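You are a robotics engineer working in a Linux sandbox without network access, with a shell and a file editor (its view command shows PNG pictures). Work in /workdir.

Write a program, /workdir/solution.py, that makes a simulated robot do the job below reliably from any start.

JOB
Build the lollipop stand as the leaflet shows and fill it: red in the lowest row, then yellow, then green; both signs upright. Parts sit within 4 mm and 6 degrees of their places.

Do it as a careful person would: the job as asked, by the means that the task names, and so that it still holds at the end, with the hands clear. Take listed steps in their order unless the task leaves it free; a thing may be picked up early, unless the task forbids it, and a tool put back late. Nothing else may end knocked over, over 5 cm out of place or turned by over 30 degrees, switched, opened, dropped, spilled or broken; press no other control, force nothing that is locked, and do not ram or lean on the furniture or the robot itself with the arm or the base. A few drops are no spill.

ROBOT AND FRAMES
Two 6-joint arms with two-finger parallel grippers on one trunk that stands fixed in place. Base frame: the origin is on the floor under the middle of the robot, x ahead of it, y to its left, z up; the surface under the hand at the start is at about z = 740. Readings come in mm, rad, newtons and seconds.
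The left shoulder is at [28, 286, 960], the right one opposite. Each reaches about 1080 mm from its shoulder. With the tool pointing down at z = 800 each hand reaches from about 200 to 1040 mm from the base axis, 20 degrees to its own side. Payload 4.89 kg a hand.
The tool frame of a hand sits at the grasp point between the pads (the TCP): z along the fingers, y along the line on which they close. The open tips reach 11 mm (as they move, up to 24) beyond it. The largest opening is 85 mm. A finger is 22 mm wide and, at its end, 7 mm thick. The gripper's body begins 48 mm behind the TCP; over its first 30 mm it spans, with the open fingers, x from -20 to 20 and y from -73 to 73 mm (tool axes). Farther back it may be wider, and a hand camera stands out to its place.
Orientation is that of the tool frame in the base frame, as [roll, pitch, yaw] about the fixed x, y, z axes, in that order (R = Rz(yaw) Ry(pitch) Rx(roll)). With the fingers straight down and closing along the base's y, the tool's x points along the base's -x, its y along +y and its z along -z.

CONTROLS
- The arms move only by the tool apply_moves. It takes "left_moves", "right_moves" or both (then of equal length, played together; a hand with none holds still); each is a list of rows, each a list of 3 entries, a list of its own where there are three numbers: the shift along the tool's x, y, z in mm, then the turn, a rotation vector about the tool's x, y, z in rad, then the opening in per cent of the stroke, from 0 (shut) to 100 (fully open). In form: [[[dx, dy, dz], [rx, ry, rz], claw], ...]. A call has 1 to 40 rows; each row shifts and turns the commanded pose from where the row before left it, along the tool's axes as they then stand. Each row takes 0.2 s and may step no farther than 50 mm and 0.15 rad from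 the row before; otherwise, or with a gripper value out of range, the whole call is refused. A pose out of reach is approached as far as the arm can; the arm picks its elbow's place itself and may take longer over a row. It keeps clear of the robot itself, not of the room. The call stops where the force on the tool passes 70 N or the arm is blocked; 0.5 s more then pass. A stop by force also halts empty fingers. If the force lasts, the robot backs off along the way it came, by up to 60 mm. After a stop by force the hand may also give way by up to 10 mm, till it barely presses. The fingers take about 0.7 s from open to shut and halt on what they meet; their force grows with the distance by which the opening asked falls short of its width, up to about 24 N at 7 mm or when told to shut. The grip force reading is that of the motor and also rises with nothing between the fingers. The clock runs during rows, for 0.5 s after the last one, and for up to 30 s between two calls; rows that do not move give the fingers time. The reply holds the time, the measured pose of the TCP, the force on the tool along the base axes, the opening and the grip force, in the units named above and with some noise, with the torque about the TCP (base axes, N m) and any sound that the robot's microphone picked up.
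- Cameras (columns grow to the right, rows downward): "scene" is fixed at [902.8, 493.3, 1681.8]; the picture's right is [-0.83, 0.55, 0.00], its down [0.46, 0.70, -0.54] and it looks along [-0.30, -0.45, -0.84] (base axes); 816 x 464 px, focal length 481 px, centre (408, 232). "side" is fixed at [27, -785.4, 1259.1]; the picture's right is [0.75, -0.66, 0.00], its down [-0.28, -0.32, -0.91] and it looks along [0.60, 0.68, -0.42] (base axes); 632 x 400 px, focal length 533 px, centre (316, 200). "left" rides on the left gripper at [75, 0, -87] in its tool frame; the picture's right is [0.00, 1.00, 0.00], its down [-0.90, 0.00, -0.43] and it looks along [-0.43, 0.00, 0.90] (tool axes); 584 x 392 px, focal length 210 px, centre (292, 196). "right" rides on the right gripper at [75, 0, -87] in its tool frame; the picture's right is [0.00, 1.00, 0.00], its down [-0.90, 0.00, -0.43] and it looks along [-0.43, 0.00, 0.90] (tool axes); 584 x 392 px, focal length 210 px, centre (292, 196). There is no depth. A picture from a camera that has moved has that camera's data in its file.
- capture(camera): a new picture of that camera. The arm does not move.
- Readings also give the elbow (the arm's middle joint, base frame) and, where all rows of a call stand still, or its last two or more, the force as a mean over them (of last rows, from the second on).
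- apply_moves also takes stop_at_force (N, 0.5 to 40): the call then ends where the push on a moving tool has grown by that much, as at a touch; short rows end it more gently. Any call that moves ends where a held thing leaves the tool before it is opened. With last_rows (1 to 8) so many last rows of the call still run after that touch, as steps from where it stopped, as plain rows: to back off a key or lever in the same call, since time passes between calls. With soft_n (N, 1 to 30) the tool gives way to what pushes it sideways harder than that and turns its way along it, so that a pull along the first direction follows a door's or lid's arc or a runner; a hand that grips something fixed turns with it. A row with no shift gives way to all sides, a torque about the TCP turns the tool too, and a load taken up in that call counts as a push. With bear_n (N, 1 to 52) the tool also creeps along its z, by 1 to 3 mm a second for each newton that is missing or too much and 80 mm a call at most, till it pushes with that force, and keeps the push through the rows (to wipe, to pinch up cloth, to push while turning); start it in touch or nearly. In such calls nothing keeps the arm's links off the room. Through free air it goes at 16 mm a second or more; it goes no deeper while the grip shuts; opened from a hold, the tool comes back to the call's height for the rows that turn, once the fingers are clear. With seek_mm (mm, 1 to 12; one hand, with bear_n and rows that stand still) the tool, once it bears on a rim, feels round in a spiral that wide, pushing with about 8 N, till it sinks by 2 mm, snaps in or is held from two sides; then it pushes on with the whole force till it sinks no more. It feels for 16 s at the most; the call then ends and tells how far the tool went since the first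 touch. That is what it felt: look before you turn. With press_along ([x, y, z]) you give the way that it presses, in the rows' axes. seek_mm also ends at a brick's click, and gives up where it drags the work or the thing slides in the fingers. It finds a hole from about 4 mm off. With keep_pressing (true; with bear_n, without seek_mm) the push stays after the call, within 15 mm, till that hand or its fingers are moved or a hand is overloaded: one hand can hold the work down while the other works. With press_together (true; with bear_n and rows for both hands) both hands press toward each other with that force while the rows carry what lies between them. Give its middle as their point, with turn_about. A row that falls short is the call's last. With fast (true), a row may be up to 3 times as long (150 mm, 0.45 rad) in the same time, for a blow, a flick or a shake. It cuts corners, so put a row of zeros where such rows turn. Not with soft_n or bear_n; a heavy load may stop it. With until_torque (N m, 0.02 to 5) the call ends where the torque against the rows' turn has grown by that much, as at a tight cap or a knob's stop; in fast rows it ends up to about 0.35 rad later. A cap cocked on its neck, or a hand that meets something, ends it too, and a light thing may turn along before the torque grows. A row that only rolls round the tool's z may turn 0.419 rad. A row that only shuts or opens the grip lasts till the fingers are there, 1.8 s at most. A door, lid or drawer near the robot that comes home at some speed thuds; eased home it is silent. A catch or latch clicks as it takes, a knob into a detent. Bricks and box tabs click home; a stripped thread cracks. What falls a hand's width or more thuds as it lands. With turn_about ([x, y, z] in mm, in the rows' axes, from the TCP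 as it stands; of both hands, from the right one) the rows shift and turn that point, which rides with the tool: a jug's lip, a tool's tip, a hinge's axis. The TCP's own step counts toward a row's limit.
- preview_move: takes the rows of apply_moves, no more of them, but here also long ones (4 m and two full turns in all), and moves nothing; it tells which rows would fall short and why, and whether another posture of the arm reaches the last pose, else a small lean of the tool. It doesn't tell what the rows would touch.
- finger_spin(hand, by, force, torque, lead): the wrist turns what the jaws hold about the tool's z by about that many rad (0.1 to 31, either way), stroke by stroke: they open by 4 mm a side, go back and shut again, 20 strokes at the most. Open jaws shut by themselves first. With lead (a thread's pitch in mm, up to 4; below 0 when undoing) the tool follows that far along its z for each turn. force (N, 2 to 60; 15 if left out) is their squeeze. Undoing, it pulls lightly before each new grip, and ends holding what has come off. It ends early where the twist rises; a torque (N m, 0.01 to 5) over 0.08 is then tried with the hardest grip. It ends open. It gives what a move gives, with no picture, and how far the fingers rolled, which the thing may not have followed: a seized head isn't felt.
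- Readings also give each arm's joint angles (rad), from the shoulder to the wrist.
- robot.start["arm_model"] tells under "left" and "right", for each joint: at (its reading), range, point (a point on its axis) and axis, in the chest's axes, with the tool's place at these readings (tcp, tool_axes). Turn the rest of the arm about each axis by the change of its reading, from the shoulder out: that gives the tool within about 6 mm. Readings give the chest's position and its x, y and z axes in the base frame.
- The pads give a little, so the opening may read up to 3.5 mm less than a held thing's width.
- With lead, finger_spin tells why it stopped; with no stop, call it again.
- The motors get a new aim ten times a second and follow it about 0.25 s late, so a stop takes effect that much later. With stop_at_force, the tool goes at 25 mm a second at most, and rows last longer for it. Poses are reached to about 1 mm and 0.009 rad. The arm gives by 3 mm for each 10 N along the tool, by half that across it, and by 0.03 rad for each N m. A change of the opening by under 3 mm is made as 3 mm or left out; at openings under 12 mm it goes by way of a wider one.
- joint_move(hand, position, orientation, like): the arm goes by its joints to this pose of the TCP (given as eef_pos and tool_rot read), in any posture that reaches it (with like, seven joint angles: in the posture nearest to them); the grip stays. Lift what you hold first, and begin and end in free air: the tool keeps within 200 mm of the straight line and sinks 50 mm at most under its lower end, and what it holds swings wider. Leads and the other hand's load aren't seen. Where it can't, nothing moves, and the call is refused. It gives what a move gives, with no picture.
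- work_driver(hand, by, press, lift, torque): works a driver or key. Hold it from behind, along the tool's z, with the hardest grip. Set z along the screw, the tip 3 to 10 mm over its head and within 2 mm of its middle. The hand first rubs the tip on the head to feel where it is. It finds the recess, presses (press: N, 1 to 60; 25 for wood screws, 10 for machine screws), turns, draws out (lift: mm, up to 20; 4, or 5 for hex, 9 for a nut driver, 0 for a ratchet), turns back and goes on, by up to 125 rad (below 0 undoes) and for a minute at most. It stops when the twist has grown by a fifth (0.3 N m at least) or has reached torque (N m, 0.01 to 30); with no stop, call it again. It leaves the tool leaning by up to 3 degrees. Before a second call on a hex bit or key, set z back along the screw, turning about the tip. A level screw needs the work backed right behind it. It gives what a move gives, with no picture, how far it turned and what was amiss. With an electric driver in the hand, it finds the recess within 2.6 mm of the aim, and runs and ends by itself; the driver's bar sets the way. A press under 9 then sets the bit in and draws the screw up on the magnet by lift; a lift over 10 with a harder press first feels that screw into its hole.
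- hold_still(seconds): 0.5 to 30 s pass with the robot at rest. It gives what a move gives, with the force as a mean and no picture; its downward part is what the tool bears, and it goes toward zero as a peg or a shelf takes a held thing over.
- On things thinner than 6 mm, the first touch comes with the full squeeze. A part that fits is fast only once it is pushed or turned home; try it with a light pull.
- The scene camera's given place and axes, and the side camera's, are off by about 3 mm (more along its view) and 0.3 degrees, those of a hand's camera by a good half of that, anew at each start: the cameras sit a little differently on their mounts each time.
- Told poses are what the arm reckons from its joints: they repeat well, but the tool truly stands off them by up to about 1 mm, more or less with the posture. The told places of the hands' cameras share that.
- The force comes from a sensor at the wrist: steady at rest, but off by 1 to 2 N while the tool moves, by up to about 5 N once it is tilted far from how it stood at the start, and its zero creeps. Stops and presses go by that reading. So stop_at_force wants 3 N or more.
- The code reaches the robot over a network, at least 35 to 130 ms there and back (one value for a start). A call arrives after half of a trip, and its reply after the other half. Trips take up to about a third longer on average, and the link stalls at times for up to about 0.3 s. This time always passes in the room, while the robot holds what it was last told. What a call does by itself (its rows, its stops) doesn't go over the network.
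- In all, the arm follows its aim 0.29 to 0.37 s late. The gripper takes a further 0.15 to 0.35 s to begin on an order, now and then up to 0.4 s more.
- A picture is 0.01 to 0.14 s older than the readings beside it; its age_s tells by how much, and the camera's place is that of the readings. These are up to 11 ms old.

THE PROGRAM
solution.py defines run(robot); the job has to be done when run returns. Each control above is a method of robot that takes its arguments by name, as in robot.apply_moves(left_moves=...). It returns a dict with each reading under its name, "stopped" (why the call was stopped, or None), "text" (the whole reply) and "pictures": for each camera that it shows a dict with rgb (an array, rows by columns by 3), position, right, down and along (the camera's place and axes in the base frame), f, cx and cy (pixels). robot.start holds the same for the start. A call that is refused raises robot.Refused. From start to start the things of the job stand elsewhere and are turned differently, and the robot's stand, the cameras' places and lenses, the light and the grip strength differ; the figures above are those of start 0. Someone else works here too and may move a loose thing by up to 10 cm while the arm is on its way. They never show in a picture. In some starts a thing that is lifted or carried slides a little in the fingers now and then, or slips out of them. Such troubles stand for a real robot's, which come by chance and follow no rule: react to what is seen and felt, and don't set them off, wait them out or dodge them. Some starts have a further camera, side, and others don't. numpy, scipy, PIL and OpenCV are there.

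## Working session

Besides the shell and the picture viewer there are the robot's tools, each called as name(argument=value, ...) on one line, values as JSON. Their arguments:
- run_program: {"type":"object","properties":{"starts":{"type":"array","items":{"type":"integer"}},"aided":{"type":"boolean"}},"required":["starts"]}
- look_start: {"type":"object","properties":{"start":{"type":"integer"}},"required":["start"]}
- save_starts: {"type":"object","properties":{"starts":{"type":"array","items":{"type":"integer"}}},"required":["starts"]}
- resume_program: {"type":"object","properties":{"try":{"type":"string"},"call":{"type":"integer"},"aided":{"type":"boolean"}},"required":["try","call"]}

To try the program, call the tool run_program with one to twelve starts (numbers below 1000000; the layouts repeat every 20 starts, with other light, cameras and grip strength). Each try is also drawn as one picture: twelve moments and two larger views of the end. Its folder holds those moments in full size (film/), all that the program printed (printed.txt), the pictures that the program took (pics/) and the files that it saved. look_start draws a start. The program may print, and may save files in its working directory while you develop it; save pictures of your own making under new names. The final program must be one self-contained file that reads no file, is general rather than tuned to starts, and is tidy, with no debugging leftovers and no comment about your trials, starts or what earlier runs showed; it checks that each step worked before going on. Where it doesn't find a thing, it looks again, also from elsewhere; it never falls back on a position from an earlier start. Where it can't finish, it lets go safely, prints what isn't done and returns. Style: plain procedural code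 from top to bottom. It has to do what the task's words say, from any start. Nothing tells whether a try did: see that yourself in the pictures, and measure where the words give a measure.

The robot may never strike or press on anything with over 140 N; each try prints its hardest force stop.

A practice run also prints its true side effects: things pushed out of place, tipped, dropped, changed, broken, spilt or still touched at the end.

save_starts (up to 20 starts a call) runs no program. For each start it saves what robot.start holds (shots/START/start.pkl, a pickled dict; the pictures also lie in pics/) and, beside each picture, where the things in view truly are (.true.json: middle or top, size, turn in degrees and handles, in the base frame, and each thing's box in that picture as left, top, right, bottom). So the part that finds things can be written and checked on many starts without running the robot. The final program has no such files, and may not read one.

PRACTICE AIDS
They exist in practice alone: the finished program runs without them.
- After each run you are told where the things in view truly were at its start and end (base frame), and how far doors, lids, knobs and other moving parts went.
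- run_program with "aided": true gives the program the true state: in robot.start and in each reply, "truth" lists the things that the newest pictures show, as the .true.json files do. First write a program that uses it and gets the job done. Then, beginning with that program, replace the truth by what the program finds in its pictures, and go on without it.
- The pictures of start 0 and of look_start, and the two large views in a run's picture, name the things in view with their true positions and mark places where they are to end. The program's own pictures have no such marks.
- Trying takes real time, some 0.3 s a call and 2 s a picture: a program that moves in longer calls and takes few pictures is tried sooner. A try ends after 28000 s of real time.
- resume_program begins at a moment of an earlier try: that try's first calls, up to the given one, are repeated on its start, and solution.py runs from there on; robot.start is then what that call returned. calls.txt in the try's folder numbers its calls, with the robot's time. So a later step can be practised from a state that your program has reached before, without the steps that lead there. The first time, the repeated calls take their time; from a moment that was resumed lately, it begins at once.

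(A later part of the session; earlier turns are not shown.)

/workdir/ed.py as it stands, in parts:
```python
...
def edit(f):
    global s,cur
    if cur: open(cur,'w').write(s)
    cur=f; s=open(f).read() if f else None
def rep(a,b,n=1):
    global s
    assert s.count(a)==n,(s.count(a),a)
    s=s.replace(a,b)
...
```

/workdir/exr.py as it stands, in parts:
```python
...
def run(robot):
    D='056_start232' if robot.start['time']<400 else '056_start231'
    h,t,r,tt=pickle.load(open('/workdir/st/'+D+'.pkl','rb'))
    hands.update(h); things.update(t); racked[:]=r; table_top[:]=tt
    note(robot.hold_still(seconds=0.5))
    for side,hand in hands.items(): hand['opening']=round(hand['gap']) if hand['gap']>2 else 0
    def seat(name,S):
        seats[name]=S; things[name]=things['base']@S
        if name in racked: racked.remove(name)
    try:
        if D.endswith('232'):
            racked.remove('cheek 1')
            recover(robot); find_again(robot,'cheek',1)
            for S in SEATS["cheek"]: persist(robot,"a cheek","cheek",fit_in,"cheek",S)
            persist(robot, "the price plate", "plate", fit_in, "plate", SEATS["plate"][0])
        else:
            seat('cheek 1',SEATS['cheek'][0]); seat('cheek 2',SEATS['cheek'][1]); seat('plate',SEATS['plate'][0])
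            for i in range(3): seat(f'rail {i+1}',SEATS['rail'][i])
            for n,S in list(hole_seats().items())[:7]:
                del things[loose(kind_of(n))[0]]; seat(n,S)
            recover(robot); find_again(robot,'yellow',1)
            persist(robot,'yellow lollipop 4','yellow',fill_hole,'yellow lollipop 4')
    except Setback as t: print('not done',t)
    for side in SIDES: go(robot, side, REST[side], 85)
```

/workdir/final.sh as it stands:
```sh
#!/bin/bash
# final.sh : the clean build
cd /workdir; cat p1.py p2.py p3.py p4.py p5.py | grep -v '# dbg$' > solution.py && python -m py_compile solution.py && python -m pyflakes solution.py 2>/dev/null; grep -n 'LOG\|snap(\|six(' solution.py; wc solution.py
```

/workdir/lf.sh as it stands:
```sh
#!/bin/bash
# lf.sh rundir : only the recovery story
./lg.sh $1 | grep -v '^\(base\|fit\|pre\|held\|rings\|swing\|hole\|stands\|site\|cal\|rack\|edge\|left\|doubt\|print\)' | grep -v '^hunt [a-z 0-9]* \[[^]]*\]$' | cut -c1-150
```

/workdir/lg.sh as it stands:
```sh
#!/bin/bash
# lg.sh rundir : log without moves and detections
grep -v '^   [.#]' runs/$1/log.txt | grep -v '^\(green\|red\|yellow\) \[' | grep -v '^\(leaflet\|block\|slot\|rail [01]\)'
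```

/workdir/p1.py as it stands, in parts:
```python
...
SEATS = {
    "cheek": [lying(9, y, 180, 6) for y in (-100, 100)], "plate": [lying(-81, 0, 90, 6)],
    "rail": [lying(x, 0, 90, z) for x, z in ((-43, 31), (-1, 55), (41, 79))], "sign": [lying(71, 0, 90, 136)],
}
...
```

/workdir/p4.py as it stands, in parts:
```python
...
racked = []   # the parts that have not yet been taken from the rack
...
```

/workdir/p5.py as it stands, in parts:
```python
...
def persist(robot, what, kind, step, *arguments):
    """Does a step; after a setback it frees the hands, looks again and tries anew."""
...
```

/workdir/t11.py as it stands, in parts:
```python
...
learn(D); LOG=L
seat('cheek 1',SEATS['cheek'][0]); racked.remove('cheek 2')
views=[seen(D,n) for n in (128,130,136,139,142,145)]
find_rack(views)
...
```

View /workdir/runs/071_start232/film.png

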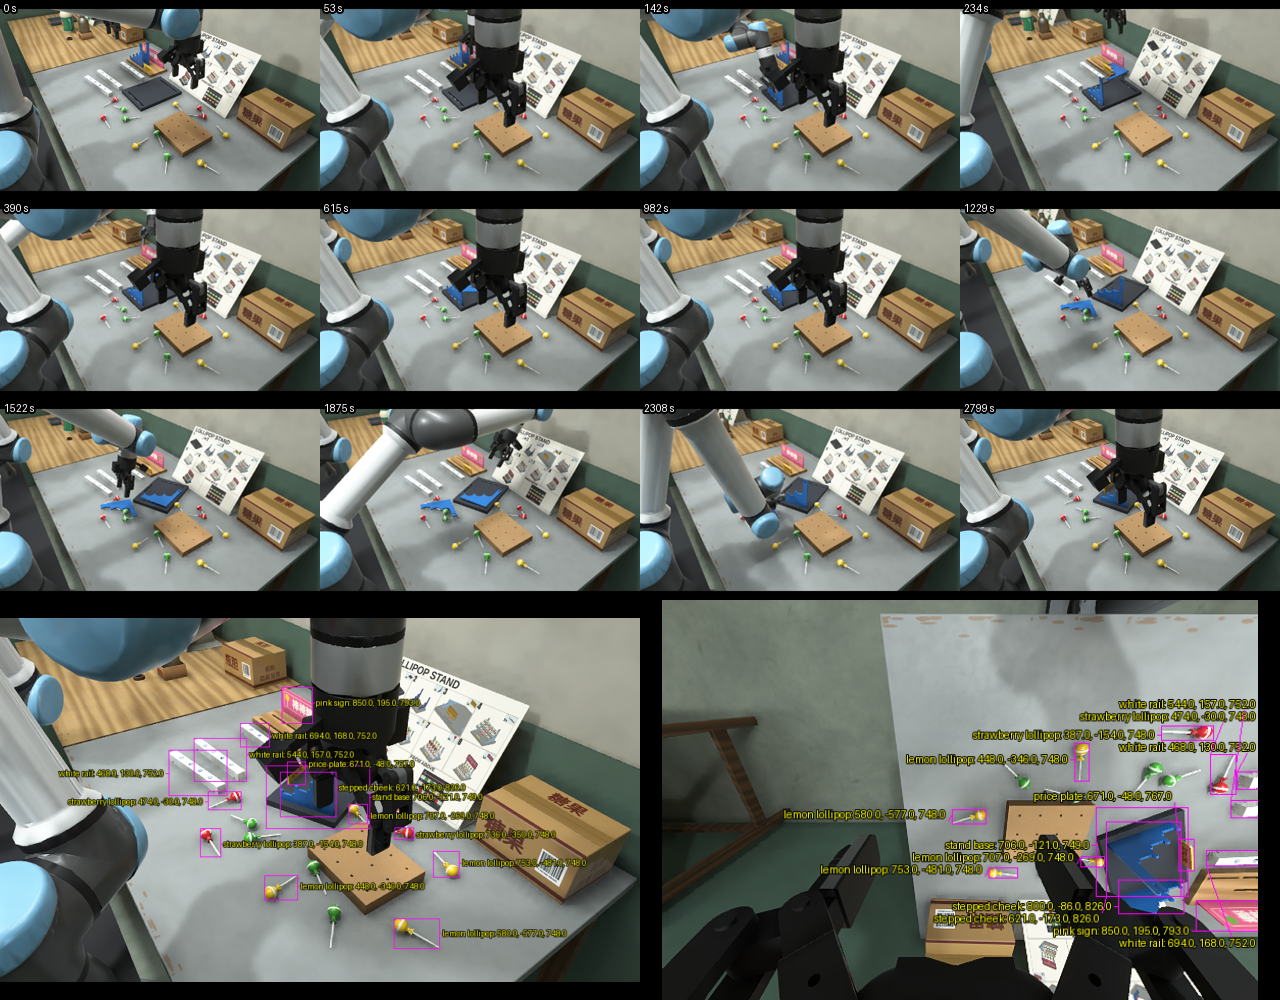

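```bash
cd /workdir && python - <<'EOF'
exec(open('ed.py').read())
edit('exr.py')
rep('''            racked.remove('cheek 1')
''','''            seat('cheek 1',SEATS['cheek'][0]); racked.remove('cheek 2')
''')
rep('''for S in SEATS["cheek"]: persist''','''for S in SEATS["cheek"][1:]: persist''')
rep('''            persist(robot, "the price plate", "plate", fit_in, "plate", SEATS["plate"][0])
''','')
edit(None)
EOF
./build.sh p1.py p2.py p3.py dbg.py p4.py p5.py exr.py
```

```text
(no output)
```

resume_program(try="056_start232", call=101)

```text
start 232: the program ran to its end; ended at 542 s after 159 calls; force stops 0; side effects: none; picture: runs/072_start232/film.png
truly, at the start (base frame, mm): stand base middle [671.0, -80.0, 749.0], turned -179.0 degrees; stepped cheek middle [808.0, 235.0, 826.0], turned -88.0 degrees; stepped cheek middle [762.0, 233.0, 826.0], turned -88.0 degrees; price plate middle [767.0, 108.0, 767.0], turned -88.0 degrees; pink sign middle [854.0, 196.0, 793.0], turned -88.0 degrees; white rail middle [468.0, 130.0, 752.0], turned -80.0 degrees; strawberry lollipop middle [387.0, -154.0, 748.0], turned 178.0 degrees; strawberry lollipop middle [461.0, -38.0, 748.0], turned 98.0 degrees; strawberry lollipop middle [772.0, -344.0, 748.0], turned 170.0 degrees; strawberry lollipop middle [736.0, -350.0, 748.0], turned -176.0 degrees; white rail middle [544.0, 157.0, 752.0], turned -84.0 degrees; lemon lollipop middle [448.0, -346.0, 748.0], turned -78.0 degrees; lemon lollipop middle [705.0, -263.0, 748.0], turned -179.0 degrees; lemon lollipop middle [580.0, -577.0, 748.0], turned -159.0 degrees; lemon lollipop middle [753.0, -481.0, 748.0], turned -15.0 degrees; white rail middle [693.0, 168.0, 752.0], turned -87.0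 degrees
truly, at the end (base frame, mm): stand base middle [671.0, -80.0, 749.0], turned -179.0 degrees; stepped cheek middle [770.0, -87.0, 826.0], turned -89.0 degrees; stepped cheek middle [571.0, -90.0, 826.0], turned -89.0 degrees; price plate middle [765.0, 108.0, 767.0], turned -88.0 degrees; pink sign middle [857.0, 196.0, 794.0], turned -88.0 degrees; white rail middle [468.0, 130.0, 752.0], turned -80.0 degrees; strawberry lollipop middle [387.0, -154.0, 748.0], turned 178.0 degrees; strawberry lollipop middle [461.0, -38.0, 748.0], turned 98.0 degrees; strawberry lollipop middle [772.0, -344.0, 748.0], turned 170.0 degrees; strawberry lollipop middle [736.0, -350.0, 748.0], turned -176.0 degrees; white rail middle [544.0, 157.0, 752.0], turned -84.0 degrees; lemon lollipop middle [448.0, -346.0, 748.0], turned -78.0 degrees; lemon lollipop middle [705.0, -263.0, 748.0], turned -179.0 degrees; lemon lollipop middle [580.0, -577.0, 748.0], turned -159.0 degrees; lemon lollipop middle [753.0, -481.0, 748.0], turned -15.0 degrees; white rail middle [693.0, 168.0, 752.0], turned -87.0 degrees
a cheek: it does not sit right
```

```bash
cd /workdir && ./lf.sh 072_start232 | grep -v "^hunt.*\] *$" | cut -c1-140 | head -60
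```

```text
===== a cheek
way left cheek 2 -6.3 [-62.  -26.3 123.1 -83.7  83.7  58.6] 32 [853.  104.2 762.4]
peer 5 0.85 [-0.  0.  2.  0.  0.  0.] [ 0.1  1.9  1.5 -0.2 -0.1  1.2] 
sits [   0.4    0.     1.4   -0.2    0.3 -179.2]
!!!!! a cheek it does not sit right
way right cheek 2 3.0 [ -15.1   -0.    66.7   -0.  -155.    -0. ] 20 [769.2 -86.7 746.6]
sits [ 0.1  0.1  0.9 -0.3 -0.1  0.3]
```

resume_program(try="056_start231", call=503)

```text
start 231: the program ran to its end; ended at 1088 s after 61 calls; force stops 0; side effects: none; picture: runs/073_start231/film.png
truly, at the start (base frame, mm): stand base middle [659.0, 58.0, 749.0], turned -92.0 degrees; stepped cheek middle [771.0, 406.0, 826.0], turned -92.0 degrees; stepped cheek middle [725.0, 407.0, 826.0], turned -92.0 degrees; price plate middle [721.0, 282.0, 767.0], turned -92.0 degrees; pink sign middle [814.0, 364.0, 793.0], turned -92.0 degrees; white rail middle [562.0, 319.0, 752.0], turned -89.0 degrees; strawberry lollipop middle [570.0, -298.0, 748.0], turned -26.0 degrees; strawberry lollipop middle [469.0, -105.0, 748.0], turned -146.0 degrees; strawberry lollipop middle [839.0, 37.0, 748.0], turned -159.0 degrees; strawberry lollipop middle [504.0, -370.0, 748.0], turned -159.0 degrees; white rail middle [630.0, 358.0, 752.0], turned -89.0 degrees; lemon lollipop middle [814.0, -253.0, 748.0], turned -161.0 degrees; lemon lollipop middle [810.0, -174.0, 748.0], turned -102.0 degrees; lemon lollipop middle [858.0, -403.0, 748.0], turned 179.0 degrees; lemon lollipop middle [426.0, -222.0, 748.0], turned -35.0 degrees; white rail middle [430.0, 165.0, 752.0], turned 77.0 degrees
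truly, at the end (base frame, mm): stand base middle [659.0, 58.0, 749.0], turned -92.0 degrees; stepped cheek middle [671.0, 157.0, 826.0], turned -2.0 degrees; stepped cheek middle [664.0, -42.0, 826.0], turned -2.0 degrees; price plate middle [578.0, 60.0, 767.0], turned -92.0 degrees; pink sign middle [814.0, 364.0, 793.0], turned -92.0 degrees; white rail middle [615.0, 59.0, 783.0], turned -92.0 degrees; strawberry lollipop middle [570.0, -298.0, 748.0], turned -26.0 degrees; strawberry lollipop middle [469.0, -105.0, 748.0], turned -146.0 degrees; strawberry lollipop middle [839.0, 37.0, 748.0], turned -159.0 degrees; strawberry lollipop middle [504.0, -370.0, 748.0], turned -159.0 degrees; white rail middle [657.0, 57.0, 807.0], turned -92.0 degrees; lemon lollipop middle [653.0, -10.0, 845.0], turned 103.0 degrees; lemon lollipop middle [658.0, 33.0, 845.0], turned -47.0 degrees; lemon lollipop middle [658.0, 128.0, 845.0], turned 42.0 degrees; lemon lollipop middle [657.0, 78.0, 845.0], turned 43.0 degrees; white rail middle [700.0, 57.0, 831.0], turned 88.0 degrees
```

```bash
cd /workdir && ./lf.sh 073_start231 | grep -v "^hunt.*\] *$" | cut -c1-140 | head -40; ./lg.sh 073_start231 | grep "^hole" | head -12 | cut -c1-90
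```

```text
===== yellow lollipop 4
way right yellow 1 -0.0 [ 17.5  12.8  -6.2 -46.6 -78.2 110.9] 40 [ 890.8 -338.5  752.5]
way right yellow 1 6.9 [ 12.8   0.  -10.1   0.  -41.    0. ] 40 [ 500.  -205.5  752.5]
hole green lollipop 1 0.89 0.21 [ 3.9 -3.2 -1.2  0.   0.   0. ] 
hole green lollipop 2 0.9 0.04 [ 2.  -3.  -1.6  0.   0.   0. ] 
hole green lollipop 3 0.9 0.14 [-1.6 -0.8 -1.7  0.   0.   0. ] 
hole green lollipop 4 0.88 0.07 [ 5.3 -1.9  1.   0.   0.   0. ] 
hole yellow lollipop 1 0.89 0.12 [2.1 1.2 0.8 0.  0.  0. ] 
hole yellow lollipop 2 0.93 0.08 [-1.3 -1.8 -0.4  0.   0.   0. ] 
hole yellow lollipop 3 0.96 -0.07 [ 4.5  0.3 -1.   0.   0.   0. ] 
hole yellow lollipop 4 -0.09 0.27 [-3.   2.7 12.9  0.   0.   0. ] 
hole red lollipop 1 0.0 0.39 [-9.1 -2.  23.3  0.   0.   0. ] 
hole red lollipop 2 0.0 0.48 [-8.3 -1.  20.4  0.   0.   0. ] 
hole red lollipop 3 0.0 0.42 [-8.  -1.2 20.2  0.   0.   0. ] 
hole red lollipop 4 0.0 0.39 [-7.3 -0.1 20.7  0.   0.   0. ] 
```

```bash
cd /workdir && ./final.sh && python - <<'EOF'
import ast,re
s=open('solution.py').read(); t=ast.parse(s)
names=[n.name for n in t.body if isinstance(n,(ast.FunctionDef,ast.ClassDef))]+[x.id for n in t.body if isinstance(n,ast.Assign) for tt in n.targets for x in ast.walk(tt) if isinstance(x,ast.Name)]
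print('unused',[n for n in names if len(re.findall(r'\b'+n+r'\b',s))<2])
import builtins
loads={x.id for x in ast.walk(t) if isinstance(x,ast.Name) and isinstance(x.ctx,ast.Load)}
stores={x.id for x in ast.walk(t) if isinstance(x,ast.Name) and not isinstance(x.ctx,ast.Load)}|{a.arg for x in ast.walk(t) if isinstance(x,ast.arguments) for a in x.args+x.kwonlyargs+[b for b in (x.vararg,x.kwarg) if b]}|{x.name for x in ast.walk(t) if isinstance(x,(ast.FunctionDef,ast.ClassDef,ast.ExceptHandler))}|{(a.asname or a.name) for x in ast.walk(t) if isinstance(x,(ast.Import,ast.ImportFrom)) for a in x.names}
print('undefined',loads-stores-set(dir(builtins)))
print('open(' in s, max(map(len,s.splitlines())))
EOF
cp solution.py cand_074.py; mkdir -p old/c15 && cp p?.py old/c15/; sed -n 1,12p solution.py
```

```text
  2055  14219 105936 solution.py
unused ['ray', 'run']
undefined set()
False 168
"""Builds the lollipop stand in the leaflet's order and fills it. Lengths in mm, angles in degrees."""
import itertools

import cv2
import numpy as np
from scipy.optimize import least_squares
from scipy.spatial.transform import Rotation

# ---------------------------------------------------------------- frames

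TABLE = 740.0
UP = np.array([0.0, 0.0, 1.0])
```

run_program(starts=[250,251,252,253,254,255,256,257,258,259])

```text
start 250: the program ran to its end; ended at 1301 s after 622 calls; force stops 0; side effects: none; picture: runs/074_start250/film.png
truly, at the start (base frame, mm): stand base middle [406.0, -44.0, 749.0], turned 103.0 degrees; stepped cheek middle [757.0, 239.0, 826.0], turned -90.0 degrees; stepped cheek middle [711.0, 239.0, 826.0], turned -90.0 degrees; price plate middle [710.0, 114.0, 767.0], turned -90.0 degrees; pink sign middle [800.0, 198.0, 793.0], turned -90.0 degrees; white rail middle [418.0, 240.0, 752.0], turned -99.0 degrees; strawberry lollipop middle [687.0, -3.0, 748.0], turned -44.0 degrees; strawberry lollipop middle [723.0, -92.0, 748.0], turned -97.0 degrees; strawberry lollipop middle [391.0, -256.0, 748.0], turned -130.0 degrees; strawberry lollipop middle [779.0, -332.0, 748.0], turned -28.0 degrees; white rail middle [553.0, 272.0, 752.0], turned -99.0 degrees; lemon lollipop middle [704.0, -442.0, 748.0], turned -47.0 degrees; lemon lollipop middle [667.0, -179.0, 748.0], turned 127.0 degrees; lemon lollipop middle [770.0, -280.0, 748.0], turned -12.0 degrees; lemon lollipop middle [429.0, -347.0, 748.0], turned 98.0 degrees; white rail middle [643.0, 175.0, 752.0], turned -88.0 degrees
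truly, at the end (base frame, mm): stand base middle [406.0, -44.0, 749.0], turned 103.0 degrees; stepped cheek middle [420.0, -144.0, 826.0], turned -167.0 degrees; stepped cheek middle [374.0, 51.0, 826.0], turned -167.0 degrees; price plate middle [485.0, -26.0, 767.0], turned 103.0 degrees; pink sign middle [337.0, -60.0, 923.0], turned 103.0 degrees; white rail middle [366.0, -54.0, 831.0], turned 103.0 degrees; strawberry lollipop middle [451.0, -60.0, 821.0], turned -63.0 degrees; strawberry lollipop middle [440.0, -15.0, 821.0], turned -106.0 degrees; strawberry lollipop middle [462.0, -103.0, 821.0], turned -121.0 degrees; strawberry lollipop middle [429.0, 34.0, 821.0], turned -92.0 degrees; white rail middle [447.0, -35.0, 783.0], turned 103.0 degrees; lemon lollipop middle [424.0, -110.0, 845.0], turned -122.0 degrees; lemon lollipop middle [399.0, -21.0, 845.0], turned -92.0 degrees; lemon lollipop middle [411.0, -66.0, 845.0], turned -107.0 degrees; lemon lollipop middle [392.0, 20.0, 845.0], turned -61.0 degrees; white rail middle [406.0, -45.0, 807.0], turned 103.0 degrees
The stand is built and filled.

start 251: the program ran to its end; ended at 1239 s after 600 calls; force stops 0; side effects: none; picture: runs/074_start251/film.png
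truly, at the start (base frame, mm): stand base middle [659.0, 58.0, 749.0], turned -92.0 degrees; stepped cheek middle [771.0, 406.0, 826.0], turned -92.0 degrees; stepped cheek middle [725.0, 407.0, 826.0], turned -92.0 degrees; price plate middle [721.0, 282.0, 767.0], turned -92.0 degrees; pink sign middle [814.0, 364.0, 793.0], turned -92.0 degrees; white rail middle [562.0, 319.0, 752.0], turned -89.0 degrees; strawberry lollipop middle [570.0, -298.0, 748.0], turned -26.0 degrees; strawberry lollipop middle [469.0, -105.0, 748.0], turned -146.0 degrees; strawberry lollipop middle [839.0, 37.0, 748.0], turned -159.0 degrees; strawberry lollipop middle [504.0, -370.0, 748.0], turned -159.0 degrees; white rail middle [630.0, 358.0, 752.0], turned -89.0 degrees; lemon lollipop middle [814.0, -253.0, 748.0], turned -161.0 degrees; lemon lollipop middle [810.0, -174.0, 748.0], turned -102.0 degrees; lemon lollipop middle [858.0, -403.0, 748.0], turned 179.0 degrees; lemon lollipop middle [426.0, -222.0, 748.0], turned -35.0 degrees; white rail middle [430.0, 165.0, 752.0], turned 77.0 degrees
truly, at the end (base frame, mm): stand base middle [659.0, 58.0, 749.0], turned -92.0 degrees; stepped cheek middle [671.0, 158.0, 826.0], turned -2.0 degrees; stepped cheek middle [665.0, -42.0, 826.0], turned -2.0 degrees; price plate middle [577.0, 60.0, 767.0], turned -92.0 degrees; pink sign middle [730.0, 55.0, 923.0], turned -92.0 degrees; white rail middle [616.0, 59.0, 783.0], turned -92.0 degrees; strawberry lollipop middle [616.0, 130.0, 821.0], turned 73.0 degrees; strawberry lollipop middle [611.0, -12.0, 821.0], turned 73.0 degrees; strawberry lollipop middle [614.0, 81.0, 821.0], turned 102.0 degrees; strawberry lollipop middle [613.0, 34.0, 821.0], turned 72.0 degrees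; white rail middle [658.0, 58.0, 807.0], turned -92.0 degrees; lemon lollipop middle [654.0, -9.0, 845.0], turned 103.0 degrees; lemon lollipop middle [657.0, 83.0, 845.0], turned -47.0 degrees; lemon lollipop middle [660.0, 128.0, 845.0], turned 41.0 degrees; lemon lollipop middle [656.0, 37.0, 845.0], turned 72.0 degrees; white rail middle [700.0, 57.0, 831.0], turned 88.0 degrees
The stand is built and filled.

start 252: the program ran to its end; ended at 1278 s after 619 calls; force stops 0; side effects: none; picture: runs/074_start252/film.png
truly, at the start (base frame, mm): stand base middle [671.0, -80.0, 749.0], turned -179.0 degrees; stepped cheek middle [808.0, 235.0, 826.0], turned -88.0 degrees; stepped cheek middle [762.0, 233.0, 826.0], turned -88.0 degrees; price plate middle [767.0, 108.0, 767.0], turned -88.0 degrees; pink sign middle [854.0, 196.0, 793.0], turned -88.0 degrees; white rail middle [468.0, 130.0, 752.0], turned -80.0 degrees; strawberry lollipop middle [387.0, -154.0, 748.0], turned 178.0 degrees; strawberry lollipop middle [461.0, -38.0, 748.0], turned 98.0 degrees; strawberry lollipop middle [772.0, -344.0, 748.0], turned 170.0 degrees; strawberry lollipop middle [736.0, -350.0, 748.0], turned -176.0 degrees; white rail middle [544.0, 157.0, 752.0], turned -84.0 degrees; lemon lollipop middle [448.0, -346.0, 748.0], turned -78.0 degrees; lemon lollipop middle [705.0, -263.0, 748.0], turned -179.0 degrees; lemon lollipop middle [580.0, -577.0, 748.0], turned -159.0 degrees; lemon lollipop middle [753.0, -481.0, 748.0], turned -15.0 degrees; white rail middle [693.0, 168.0, 752.0], turned -87.0 degrees
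truly, at the end (base frame, mm): stand base middle [671.0, -80.0, 749.0], turned -179.0 degrees; stepped cheek middle [771.0, -87.0, 826.0], turned -89.0 degrees; stepped cheek middle [571.0, -90.0, 826.0], turned -89.0 degrees; price plate middle [670.0, 1.0, 767.0], turned -179.0 degrees; pink sign middle [672.0, -150.0, 923.0], turned -179.0 degrees; white rail middle [672.0, -121.0, 831.0], turned -179.0 degrees; strawberry lollipop middle [600.0, -36.0, 821.0], turned -15.0 degrees; strawberry lollipop middle [696.0, -34.0, 821.0], turned 15.0 degrees; strawberry lollipop middle [740.0, -36.0, 821.0], turned 15.0 degrees; strawberry lollipop middle [650.0, -35.0, 821.0], turned 106.0 degrees; white rail middle [671.0, -79.0, 807.0], turned -179.0 degrees; lemon lollipop middle [738.0, -76.0, 845.0], turned -16.0 degrees; lemon lollipop middle [696.0, -79.0, 845.0], turned 15.0 degrees; lemon lollipop middle [645.0, -77.0, 845.0], turned -14.0 degrees; lemon lollipop middle [599.0, -81.0, 845.0], turned 16.0 degrees; white rail middle [671.0, -37.0, 783.0], turned -179.0 degrees
The stand is built and filled.

start 253: the program ran to its end; ended at 1216 s after 584 calls; force stops 0; side effects: none; picture: runs/074_start253/film.png
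truly, at the start (base frame, mm): stand base middle [670.0, -33.0, 749.0], turned -114.0 degrees; stepped cheek middle [761.0, 313.0, 826.0], turned -94.0 degrees; stepped cheek middle [715.0, 316.0, 826.0], turned -94.0 degrees; price plate middle [706.0, 192.0, 767.0], turned -94.0 degrees; pink sign middle [802.0, 270.0, 793.0], turned -94.0 degrees; white rail middle [437.0, 279.0, 752.0], turned -124.0 degrees; strawberry lollipop middle [739.0, -366.0, 748.0], turned -137.0 degrees; strawberry lollipop middle [410.0, 51.0, 748.0], turned 24.0 degrees; strawberry lollipop middle [778.0, -400.0, 748.0], turned -151.0 degrees; strawberry lollipop middle [701.0, -255.0, 748.0], turned 18.0 degrees; white rail middle [572.0, 279.0, 752.0], turned -85.0 degrees; lemon lollipop middle [455.0, -193.0, 748.0], turned 30.0 degrees; lemon lollipop middle [774.0, -242.0, 748.0], turned -50.0 degrees; lemon lollipop middle [707.0, -437.0, 748.0], turned -13.0 degrees; lemon lollipop middle [408.0, -344.0, 748.0], turned 24.0 degrees; white rail middle [653.0, 278.0, 752.0], turned -91.0 degrees
truly, at the end (base frame, mm): stand base middle [670.0, -33.0, 749.0], turned -114.0 degrees; stepped cheek middle [720.0, 55.0, 826.0], turned -24.0 degrees; stepped cheek middle [638.0, -128.0, 826.0], turned -24.0 degrees; price plate middle [597.0, 1.0, 767.0], turned -114.0 degrees; pink sign middle [735.0, -62.0, 923.0], turned -114.0 degrees; white rail middle [670.0, -33.0, 807.0], turned -114.0 degrees; strawberry lollipop middle [620.0, -35.0, 821.0], turned 80.0 degrees; strawberry lollipop middle [604.0, -78.0, 821.0], turned 81.0 degrees; strawberry lollipop middle [640.0, 9.0, 821.0], turned 79.0 degrees; strawberry lollipop middle [659.0, 50.0, 821.0], turned 50.0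 degrees; white rail middle [708.0, -49.0, 831.0], turned -114.0 degrees; lemon lollipop middle [639.0, -95.0, 845.0], turned 81.0 degrees; lemon lollipop middle [679.0, -9.0, 845.0], turned 20.0 degrees; lemon lollipop middle [697.0, 31.0, 845.0], turned -160.0 degrees; lemon lollipop middle [659.0, -51.0, 845.0], turned 80.0 degrees; white rail middle [632.0, -15.0, 783.0], turned -114.0 degrees
The stand is built and filled.

start 254: the program ran to its end; ended at 1602 s after 740 calls; force stops 0; side effects: none; picture: runs/074_start254/film.png
truly, at the start (base frame, mm): stand base middle [600.0, -15.0, 749.0], turned -90.0 degrees; stepped cheek middle [746.0, 366.0, 826.0], turned -78.0 degrees; stepped cheek middle [701.0, 356.0, 826.0], turned -78.0 degrees; price plate middle [728.0, 234.0, 767.0], turned -78.0 degrees; pink sign middle [798.0, 336.0, 793.0], turned -78.0 degrees; white rail middle [345.0, 135.0, 752.0], turned -102.0 degrees; strawberry lollipop middle [664.0, -161.0, 748.0], turned -66.0 degrees; strawberry lollipop middle [436.0, -70.0, 748.0], turned -99.0 degrees; strawberry lollipop middle [423.0, -330.0, 748.0], turned -23.0 degrees; strawberry lollipop middle [720.0, -455.0, 748.0], turned 180.0 degrees; white rail middle [535.0, 268.0, 752.0], turned -70.0 degrees; lemon lollipop middle [761.0, -110.0, 748.0], turned 58.0 degrees; lemon lollipop middle [758.0, -157.0, 748.0], turned 61.0 degrees; lemon lollipop middle [590.0, -168.0, 748.0], turned -70.0 degrees; lemon lollipop middle [762.0, -311.0, 748.0], turned -145.0 degrees; white rail middle [625.0, 292.0, 752.0], turned -86.0 degrees
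truly, at the end (base frame, mm): stand base middle [600.0, -15.0, 749.0], turned -90.0 degrees; stepped cheek middle [609.0, 85.0, 826.0], turned 0.0 degrees; stepped cheek middle [610.0, -115.0, 826.0], turned 0.0 degrees; price plate middle [519.0, -15.0, 767.0], turned -90.0 degrees; pink sign middle [672.0, -15.0, 923.0], turned -90.0 degrees; white rail middle [642.0, -15.0, 831.0], turned -90.0 degrees; strawberry lollipop middle [556.0, -84.0, 821.0], turned -166.0 degrees; strawberry lollipop middle [556.0, -40.0, 821.0], turned 74.0 degrees; strawberry lollipop middle [556.0, 53.0, 821.0], turned 105.0 degrees; strawberry lollipop middle [557.0, 7.0, 821.0], turned 104.0 degrees; white rail middle [600.0, -14.0, 807.0], turned -90.0 degrees; lemon lollipop middle [598.0, 6.0, 845.0], turned 75.0 degrees; lemon lollipop middle [598.0, 52.0, 845.0], turned -44.0 degrees; lemon lollipop middle [598.0, -81.0, 845.0], turned 75.0 degrees; lemon lollipop middle [598.0, -39.0, 845.0], turned 91.0 degrees; white rail middle [558.0, -15.0, 783.0], turned -90.0 degrees
clearing the site: it slipped out of the fingers
yellow lollipop 3: it slipped out of the fingers
The stand is built and filled.

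start 255: the program ran to its end; ended at 1330 s after 651 calls; force stops 0; side effects: none; picture: runs/074_start255/film.png
truly, at the start (base frame, mm): stand base middle [598.0, -117.0, 749.0], turned -89.0 degrees; stepped cheek middle [769.0, 224.0, 826.0], turned -105.0 degrees; stepped cheek middle [724.0, 236.0, 826.0], turned -105.0 degrees; price plate middle [693.0, 115.0, 767.0], turned -105.0 degrees; pink sign middle [801.0, 174.0, 793.0], turned -105.0 degrees; white rail middle [378.0, 64.0, 752.0], turned 177.0 degrees; strawberry lollipop middle [804.0, -528.0, 748.0], turned -33.0 degrees; strawberry lollipop middle [443.0, -130.0, 748.0], turned -10.0 degrees; strawberry lollipop middle [748.0, -328.0, 748.0], turned 34.0 degrees; strawberry lollipop middle [457.0, -478.0, 748.0], turned 172.0 degrees; white rail middle [369.0, 216.0, 752.0], turned -75.0 degrees; lemon lollipop middle [519.0, -326.0, 748.0], turned -165.0 degrees; lemon lollipop middle [400.0, -518.0, 748.0], turned -178.0 degrees; lemon lollipop middle [770.0, -145.0, 748.0], turned -119.0 degrees; lemon lollipop middle [432.0, -349.0, 748.0], turned 153.0 degrees; white rail middle [571.0, 214.0, 752.0], turned -119.0 degrees
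truly, at the end (base frame, mm): stand base middle [598.0, -117.0, 749.0], turned -89.0 degrees; stepped cheek middle [605.0, -17.0, 826.0], turned 1.0 degrees; stepped cheek middle [607.0, -217.0, 826.0], turned 1.0 degrees; price plate middle [516.0, -119.0, 767.0], turned -89.0 degrees; pink sign middle [668.0, -115.0, 923.0], turned -89.0 degrees; white rail middle [639.0, -117.0, 831.0], turned -89.0 degrees; strawberry lollipop middle [551.0, -94.0, 821.0], turned 78.0 degrees; strawberry lollipop middle [552.0, -188.0, 821.0], turned 106.0 degrees; strawberry lollipop middle [553.0, -48.0, 821.0], turned 104.0 degrees; strawberry lollipop middle [552.0, -141.0, 821.0], turned 76.0 degrees; white rail middle [554.0, -117.0, 783.0], turned -89.0 degrees; lemon lollipop middle [594.0, -50.0, 845.0], turned 78.0 degrees; lemon lollipop middle [595.0, -141.0, 845.0], turned 76.0 degrees; lemon lollipop middle [594.0, -94.0, 845.0], turned -134.0 degrees; lemon lollipop middle [595.0, -187.0, 845.0], turned 76.0 degrees; white rail middle [597.0, -116.0, 807.0], turned -89.0 degrees
a rail: it is not where it was seen
yellow lollipop 3: it slipped out of the fingers
The stand is built and filled.

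start 256: the program ran to its end; ended at 1217 s after 603 calls; force stops 0; side effects: none; picture: runs/074_start256/film.png
truly, at the start (base frame, mm): stand base middle [576.0, -16.0, 749.0], turned -95.0 degrees; stepped cheek middle [804.0, 307.0, 826.0], turned -71.0 degrees; stepped cheek middle [761.0, 292.0, 826.0], turned -71.0 degrees; price plate middle [803.0, 174.0, 767.0], turned -71.0 degrees; pink sign middle [859.0, 284.0, 793.0], turned -71.0 degrees; white rail middle [536.0, 301.0, 752.0], turned -87.0 degrees; strawberry lollipop middle [448.0, -301.0, 748.0], turned -90.0 degrees; strawberry lollipop middle [614.0, -404.0, 764.0], turned 38.0 degrees; strawberry lollipop middle [611.0, -480.0, 748.0], turned 170.0 degrees; strawberry lollipop middle [751.0, -309.0, 748.0], turned 173.0 degrees; white rail middle [638.0, 263.0, 752.0], turned 112.0 degrees; lemon lollipop middle [761.0, -121.0, 748.0], turned -165.0 degrees; lemon lollipop middle [386.0, -210.0, 748.0], turned -2.0 degrees; lemon lollipop middle [525.0, -371.0, 748.0], turned -178.0 degrees; lemon lollipop middle [761.0, -10.0, 748.0], turned -122.0 degrees; white rail middle [369.0, 179.0, 752.0], turned -87.0 degrees
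truly, at the end (base frame, mm): stand base middle [576.0, -16.0, 749.0], turned -95.0 degrees; stepped cheek middle [594.0, 83.0, 826.0], turned -5.0 degrees; stepped cheek middle [577.0, -117.0, 826.0], turned -5.0 degrees; price plate middle [496.0, -10.0, 767.0], turned -95.0 degrees; pink sign middle [648.0, -22.0, 923.0], turned -95.0 degrees; white rail middle [576.0, -16.0, 807.0], turned -95.0 degrees; strawberry lollipop middle [538.0, 57.0, 821.0], turned 72.0 degrees; strawberry lollipop middle [538.0, 8.0, 821.0], turned -50.0 degrees; strawberry lollipop middle [532.0, -33.0, 821.0], turned 70.0 degrees; strawberry lollipop middle [526.0, -83.0, 821.0], turned 100.0 degrees; white rail middle [534.0, -12.0, 783.0], turned 85.0 degrees; lemon lollipop middle [569.0, -82.0, 845.0], turned 100.0 degrees; lemon lollipop middle [572.0, -41.0, 845.0], turned 100.0 degrees; lemon lollipop middle [576.0, 10.0, 845.0], turned 100.0 degrees; lemon lollipop middle [580.0, 51.0, 845.0], turned 70.0 degrees; white rail middle [618.0, -20.0, 831.0], turned -95.0 degrees
The stand is built and filled.

start 257: the program ran to its end; ended at 1632 s after 754 calls; force stops 0; side effects: none; picture: runs/074_start257/film.png
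truly, at the start (base frame, mm): stand base middle [650.0, 29.0, 749.0], turned 176.0 degrees; stepped cheek middle [749.0, 361.0, 826.0], turned -95.0 degrees; stepped cheek middle [703.0, 365.0, 826.0], turned -95.0 degrees; price plate middle [692.0, 241.0, 767.0], turned -95.0 degrees; pink sign middle [789.0, 317.0, 793.0], turned -95.0 degrees; white rail middle [536.0, 334.0, 752.0], turned -102.0 degrees; strawberry lollipop middle [444.0, -109.0, 748.0], turned 121.0 degrees; strawberry lollipop middle [656.0, -464.0, 748.0], turned -42.0 degrees; strawberry lollipop middle [516.0, -261.0, 748.0], turned -1.0 degrees; strawberry lollipop middle [685.0, -269.0, 790.0], turned -109.0 degrees; white rail middle [322.0, 70.0, 752.0], turned 113.0 degrees; lemon lollipop middle [713.0, -186.0, 748.0], turned -155.0 degrees; lemon lollipop middle [780.0, -148.0, 748.0], turned -15.0 degrees; lemon lollipop middle [624.0, -434.0, 748.0], turned -117.0 degrees; lemon lollipop middle [754.0, -278.0, 748.0], turned 115.0 degrees; white rail middle [634.0, 300.0, 752.0], turned -86.0 degrees
truly, at the end (base frame, mm): stand base middle [650.0, 29.0, 749.0], turned 176.0 degrees; stepped cheek middle [750.0, 13.0, 826.0], turned -94.0 degrees; stepped cheek middle [550.0, 25.0, 826.0], turned -94.0 degrees; price plate middle [655.0, 109.0, 767.0], turned 176.0 degrees; pink sign middle [646.0, -43.0, 923.0], turned 177.0 degrees; white rail middle [647.0, -13.0, 831.0], turned 177.0 degrees; strawberry lollipop middle [722.0, 66.0, 821.0], turned 12.0 degrees; strawberry lollipop middle [583.0, 77.0, 821.0], turned -2.0 degrees; strawberry lollipop middle [677.0, 69.0, 821.0], turned -79.0 degrees; strawberry lollipop middle [632.0, 74.0, 821.0], turned 105.0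 degrees; white rail middle [653.0, 71.0, 783.0], turned -3.0 degrees; lemon lollipop middle [629.0, 32.0, 845.0], turned 11.0 degrees; lemon lollipop middle [579.0, 35.0, 845.0], turned -18.0 degrees; lemon lollipop middle [674.0, 30.0, 845.0], turned -138.0 degrees; lemon lollipop middle [720.0, 27.0, 845.0], turned 13.0 degrees; white rail middle [650.0, 29.0, 807.0], turned 177.0 degrees
The stand is built and filled.

start 258: the program ran to its end; ended at 1432 s after 680 calls; force stops 0; side effects: none; picture: runs/074_start258/film.png
truly, at the start (base frame, mm): stand base middle [600.0, -65.0, 749.0], turned -90.0 degrees; stepped cheek middle [726.0, 293.0, 826.0], turned -90.0 degrees; stepped cheek middle [680.0, 292.0, 826.0], turned -90.0 degrees; price plate middle [681.0, 167.0, 767.0], turned -90.0 degrees; pink sign middle [771.0, 253.0, 793.0], turned -90.0 degrees; white rail middle [550.0, 290.0, 752.0], turned 91.0 degrees; strawberry lollipop middle [687.0, -450.0, 748.0], turned -77.0 degrees; strawberry lollipop middle [774.0, -338.0, 748.0], turned 17.0 degrees; strawberry lollipop middle [712.0, -331.0, 748.0], turned 21.0 degrees; strawberry lollipop middle [464.0, -409.0, 748.0], turned 41.0 degrees; white rail middle [387.0, -2.0, 752.0], turned -129.0 degrees; lemon lollipop middle [762.0, -238.0, 748.0], turned -68.0 degrees; lemon lollipop middle [774.0, -157.0, 748.0], turned -98.0 degrees; lemon lollipop middle [556.0, -226.0, 748.0], turned -75.0 degrees; lemon lollipop middle [401.0, -264.0, 748.0], turned 124.0 degrees; white rail middle [632.0, 276.0, 752.0], turned 91.0 degrees
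truly, at the end (base frame, mm): stand base middle [600.0, -65.0, 749.0], turned -90.0 degrees; stepped cheek middle [609.0, 35.0, 826.0], turned 0.0 degrees; stepped cheek middle [609.0, -165.0, 826.0], turned 0.0 degrees; price plate middle [519.0, -65.0, 767.0], turned -90.0 degrees; pink sign middle [671.0, -65.0, 923.0], turned -90.0 degrees; white rail middle [599.0, -65.0, 807.0], turned 90.0 degrees; strawberry lollipop middle [556.0, 2.0, 821.0], turned 77.0 degrees; strawberry lollipop middle [556.0, -43.0, 821.0], turned 104.0 degrees; strawberry lollipop middle [560.0, -86.0, 821.0], turned 45.0 degrees; strawberry lollipop middle [559.0, -132.0, 821.0], turned 105.0 degrees; white rail middle [558.0, -65.0, 783.0], turned -90.0 degrees; lemon lollipop middle [600.0, -42.0, 845.0], turned 75.0 degrees; lemon lollipop middle [598.0, 2.0, 845.0], turned 104.0 degrees; lemon lollipop middle [600.0, -85.0, 845.0], turned 46.0 degrees; lemon lollipop middle [598.0, -131.0, 845.0], turned 105.0 degrees; white rail middle [641.0, -65.0, 831.0], turned 90.0 degrees
The stand is built and filled.

start 259: the program ran to its end; ended at 1866 s after 871 calls; force stops 0; side effects: none; picture: runs/074_start259/film.png
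truly, at the start (base frame, mm): stand base middle [589.0, 110.0, 749.0], turned -179.0 degrees; stepped cheek middle [812.0, 430.0, 826.0], turned -86.0 degrees; stepped cheek middle [766.0, 427.0, 826.0], turned -86.0 degrees; price plate middle [775.0, 302.0, 767.0], turned -86.0 degrees; pink sign middle [859.0, 394.0, 793.0], turned -86.0 degrees; white rail middle [371.0, 322.0, 752.0], turned 90.0 degrees; strawberry lollipop middle [470.0, -341.0, 748.0], turned -61.0 degrees; strawberry lollipop middle [780.0, -30.0, 748.0], turned 19.0 degrees; strawberry lollipop middle [535.0, -342.0, 748.0], turned 99.0 degrees; strawberry lollipop middle [362.0, -180.0, 748.0], turned -39.0 degrees; white rail middle [469.0, 361.0, 752.0], turned -94.0 degrees; lemon lollipop middle [785.0, -334.0, 748.0], turned -75.0 degrees; lemon lollipop middle [626.0, -48.0, 748.0], turned 107.0 degrees; lemon lollipop middle [449.0, -92.0, 748.0], turned -152.0 degrees; lemon lollipop middle [507.0, -49.0, 748.0], turned 129.0 degrees; white rail middle [576.0, 407.0, 752.0], turned -96.0 degrees
truly, at the end (base frame, mm): stand base middle [589.0, 110.0, 749.0], turned -179.0 degrees; stepped cheek middle [689.0, 103.0, 826.0], turned -89.0 degrees; stepped cheek middle [489.0, 99.0, 826.0], turned -89.0 degrees; price plate middle [588.0, 191.0, 767.0], turned 1.0 degrees; pink sign middle [591.0, 39.0, 923.0], turned -179.0 degrees; white rail middle [590.0, 111.0, 807.0], turned 1.0 degrees; strawberry lollipop middle [613.0, 154.0, 821.0], turned -15.0 degrees; strawberry lollipop middle [568.0, 154.0, 821.0], turned -45.0 degrees; strawberry lollipop middle [659.0, 156.0, 821.0], turned 16.0 degrees; strawberry lollipop middle [521.0, 149.0, 821.0], turned 0.0 degrees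; white rail middle [589.0, 152.0, 783.0], turned -179.0 degrees; lemon lollipop middle [565.0, 110.0, 845.0], turned 1.0 degrees; lemon lollipop middle [656.0, 111.0, 845.0], turned 17.0 degrees; lemon lollipop middle [519.0, 109.0, 845.0], turned -1.0 degrees; lemon lollipop middle [610.0, 113.0, 845.0], turned -74.0 degrees; white rail middle [590.0, 69.0, 831.0], turned -179.0 degrees
a cheek: it slipped out of the fingers
a rail: it slipped out of the fingers
yellow lollipop 3: it slipped out of the fingers
The stand is built and filled.
```

```bash
cd /workdir && cp cand_074.py good_074.py; cat ends.py; ls runs/074_start250; grep -n -B1 -A6 "^def ray" solution.py; grep -n "^SEATS" -A4 solution.py; grep -n "^RAIL_HOLES\|^HOLE_DEPTH\|^STICK\|^BALL" solution.py; python ends.py 074 v/ends.png
```

```text
import sys, glob, cv2, numpy as np
run=sys.argv[1]; out=sys.argv[2]
tiles=[]
for d in sorted(glob.glob(f'runs/{run}_start*')):
    if len(sys.argv)>3 and d.split('start')[-1] not in sys.argv[3:]: continue
    f=sorted(glob.glob(d+'/pics/*.png'), key=lambda p:int(p.split('/')[-1].split('_')[0]))
    f=[p for p in f if 'left' in p or 'right' in p]
    im=cv2.imread(f[-2]); h,w=im.shape[:2]
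    im=im[h//2-130:h//2+110, w//2-150:w//2+150]
    im=cv2.resize(im,None,fx=1.3,fy=1.3,interpolation=cv2.INTER_CUBIC)
    cv2.putText(im,d.split('start')[-1],(4,18),0,0.6,(0,255,255),2)
    tiles.append(im)
while len(tiles)%4: tiles.append(np.zeros_like(tiles[0]))
cv2.imwrite(out,np.vstack([np.hstack(tiles[i:i+4]) for i in range(0,len(tiles),4)]))
calls.txt
film
film.png
pics
printed.txt
solution.py
343-
344:def ray(view, pixel):
345-    return unit(view["at"][:3, :3] @ np.append((pixel - view["centre"]) / view["f"], 1.0))
346-
347-
348-def sample(image, pixels, outside=0.0):
349-    flat = np.asarray(pixels, np.float32).reshape(-1, 2)
350-    wide = np.resize(flat, (len(flat) // 1024 + 1, 1024, 2))
117:SEATS = {
118-    "cheek": [lying(9, y, 180, 6) for y in (-100, 100)], "plate": [lying(-81, 0, 90, 6)],
119-    "rail": [lying(x, 0, 90, z) for x, z in ((-43, 31), (-1, 55), (41, 79))], "sign": [lying(71, 0, 90, 136)],
120-}
121-
108:RAIL_HOLES = np.array([(x, 0.0, 25.0) for x in HOLES])
109:BALL, STICK, STICK_RADIUS, HOLE_DEPTH = 12.5, 71.0, 2.0, 17.0
```

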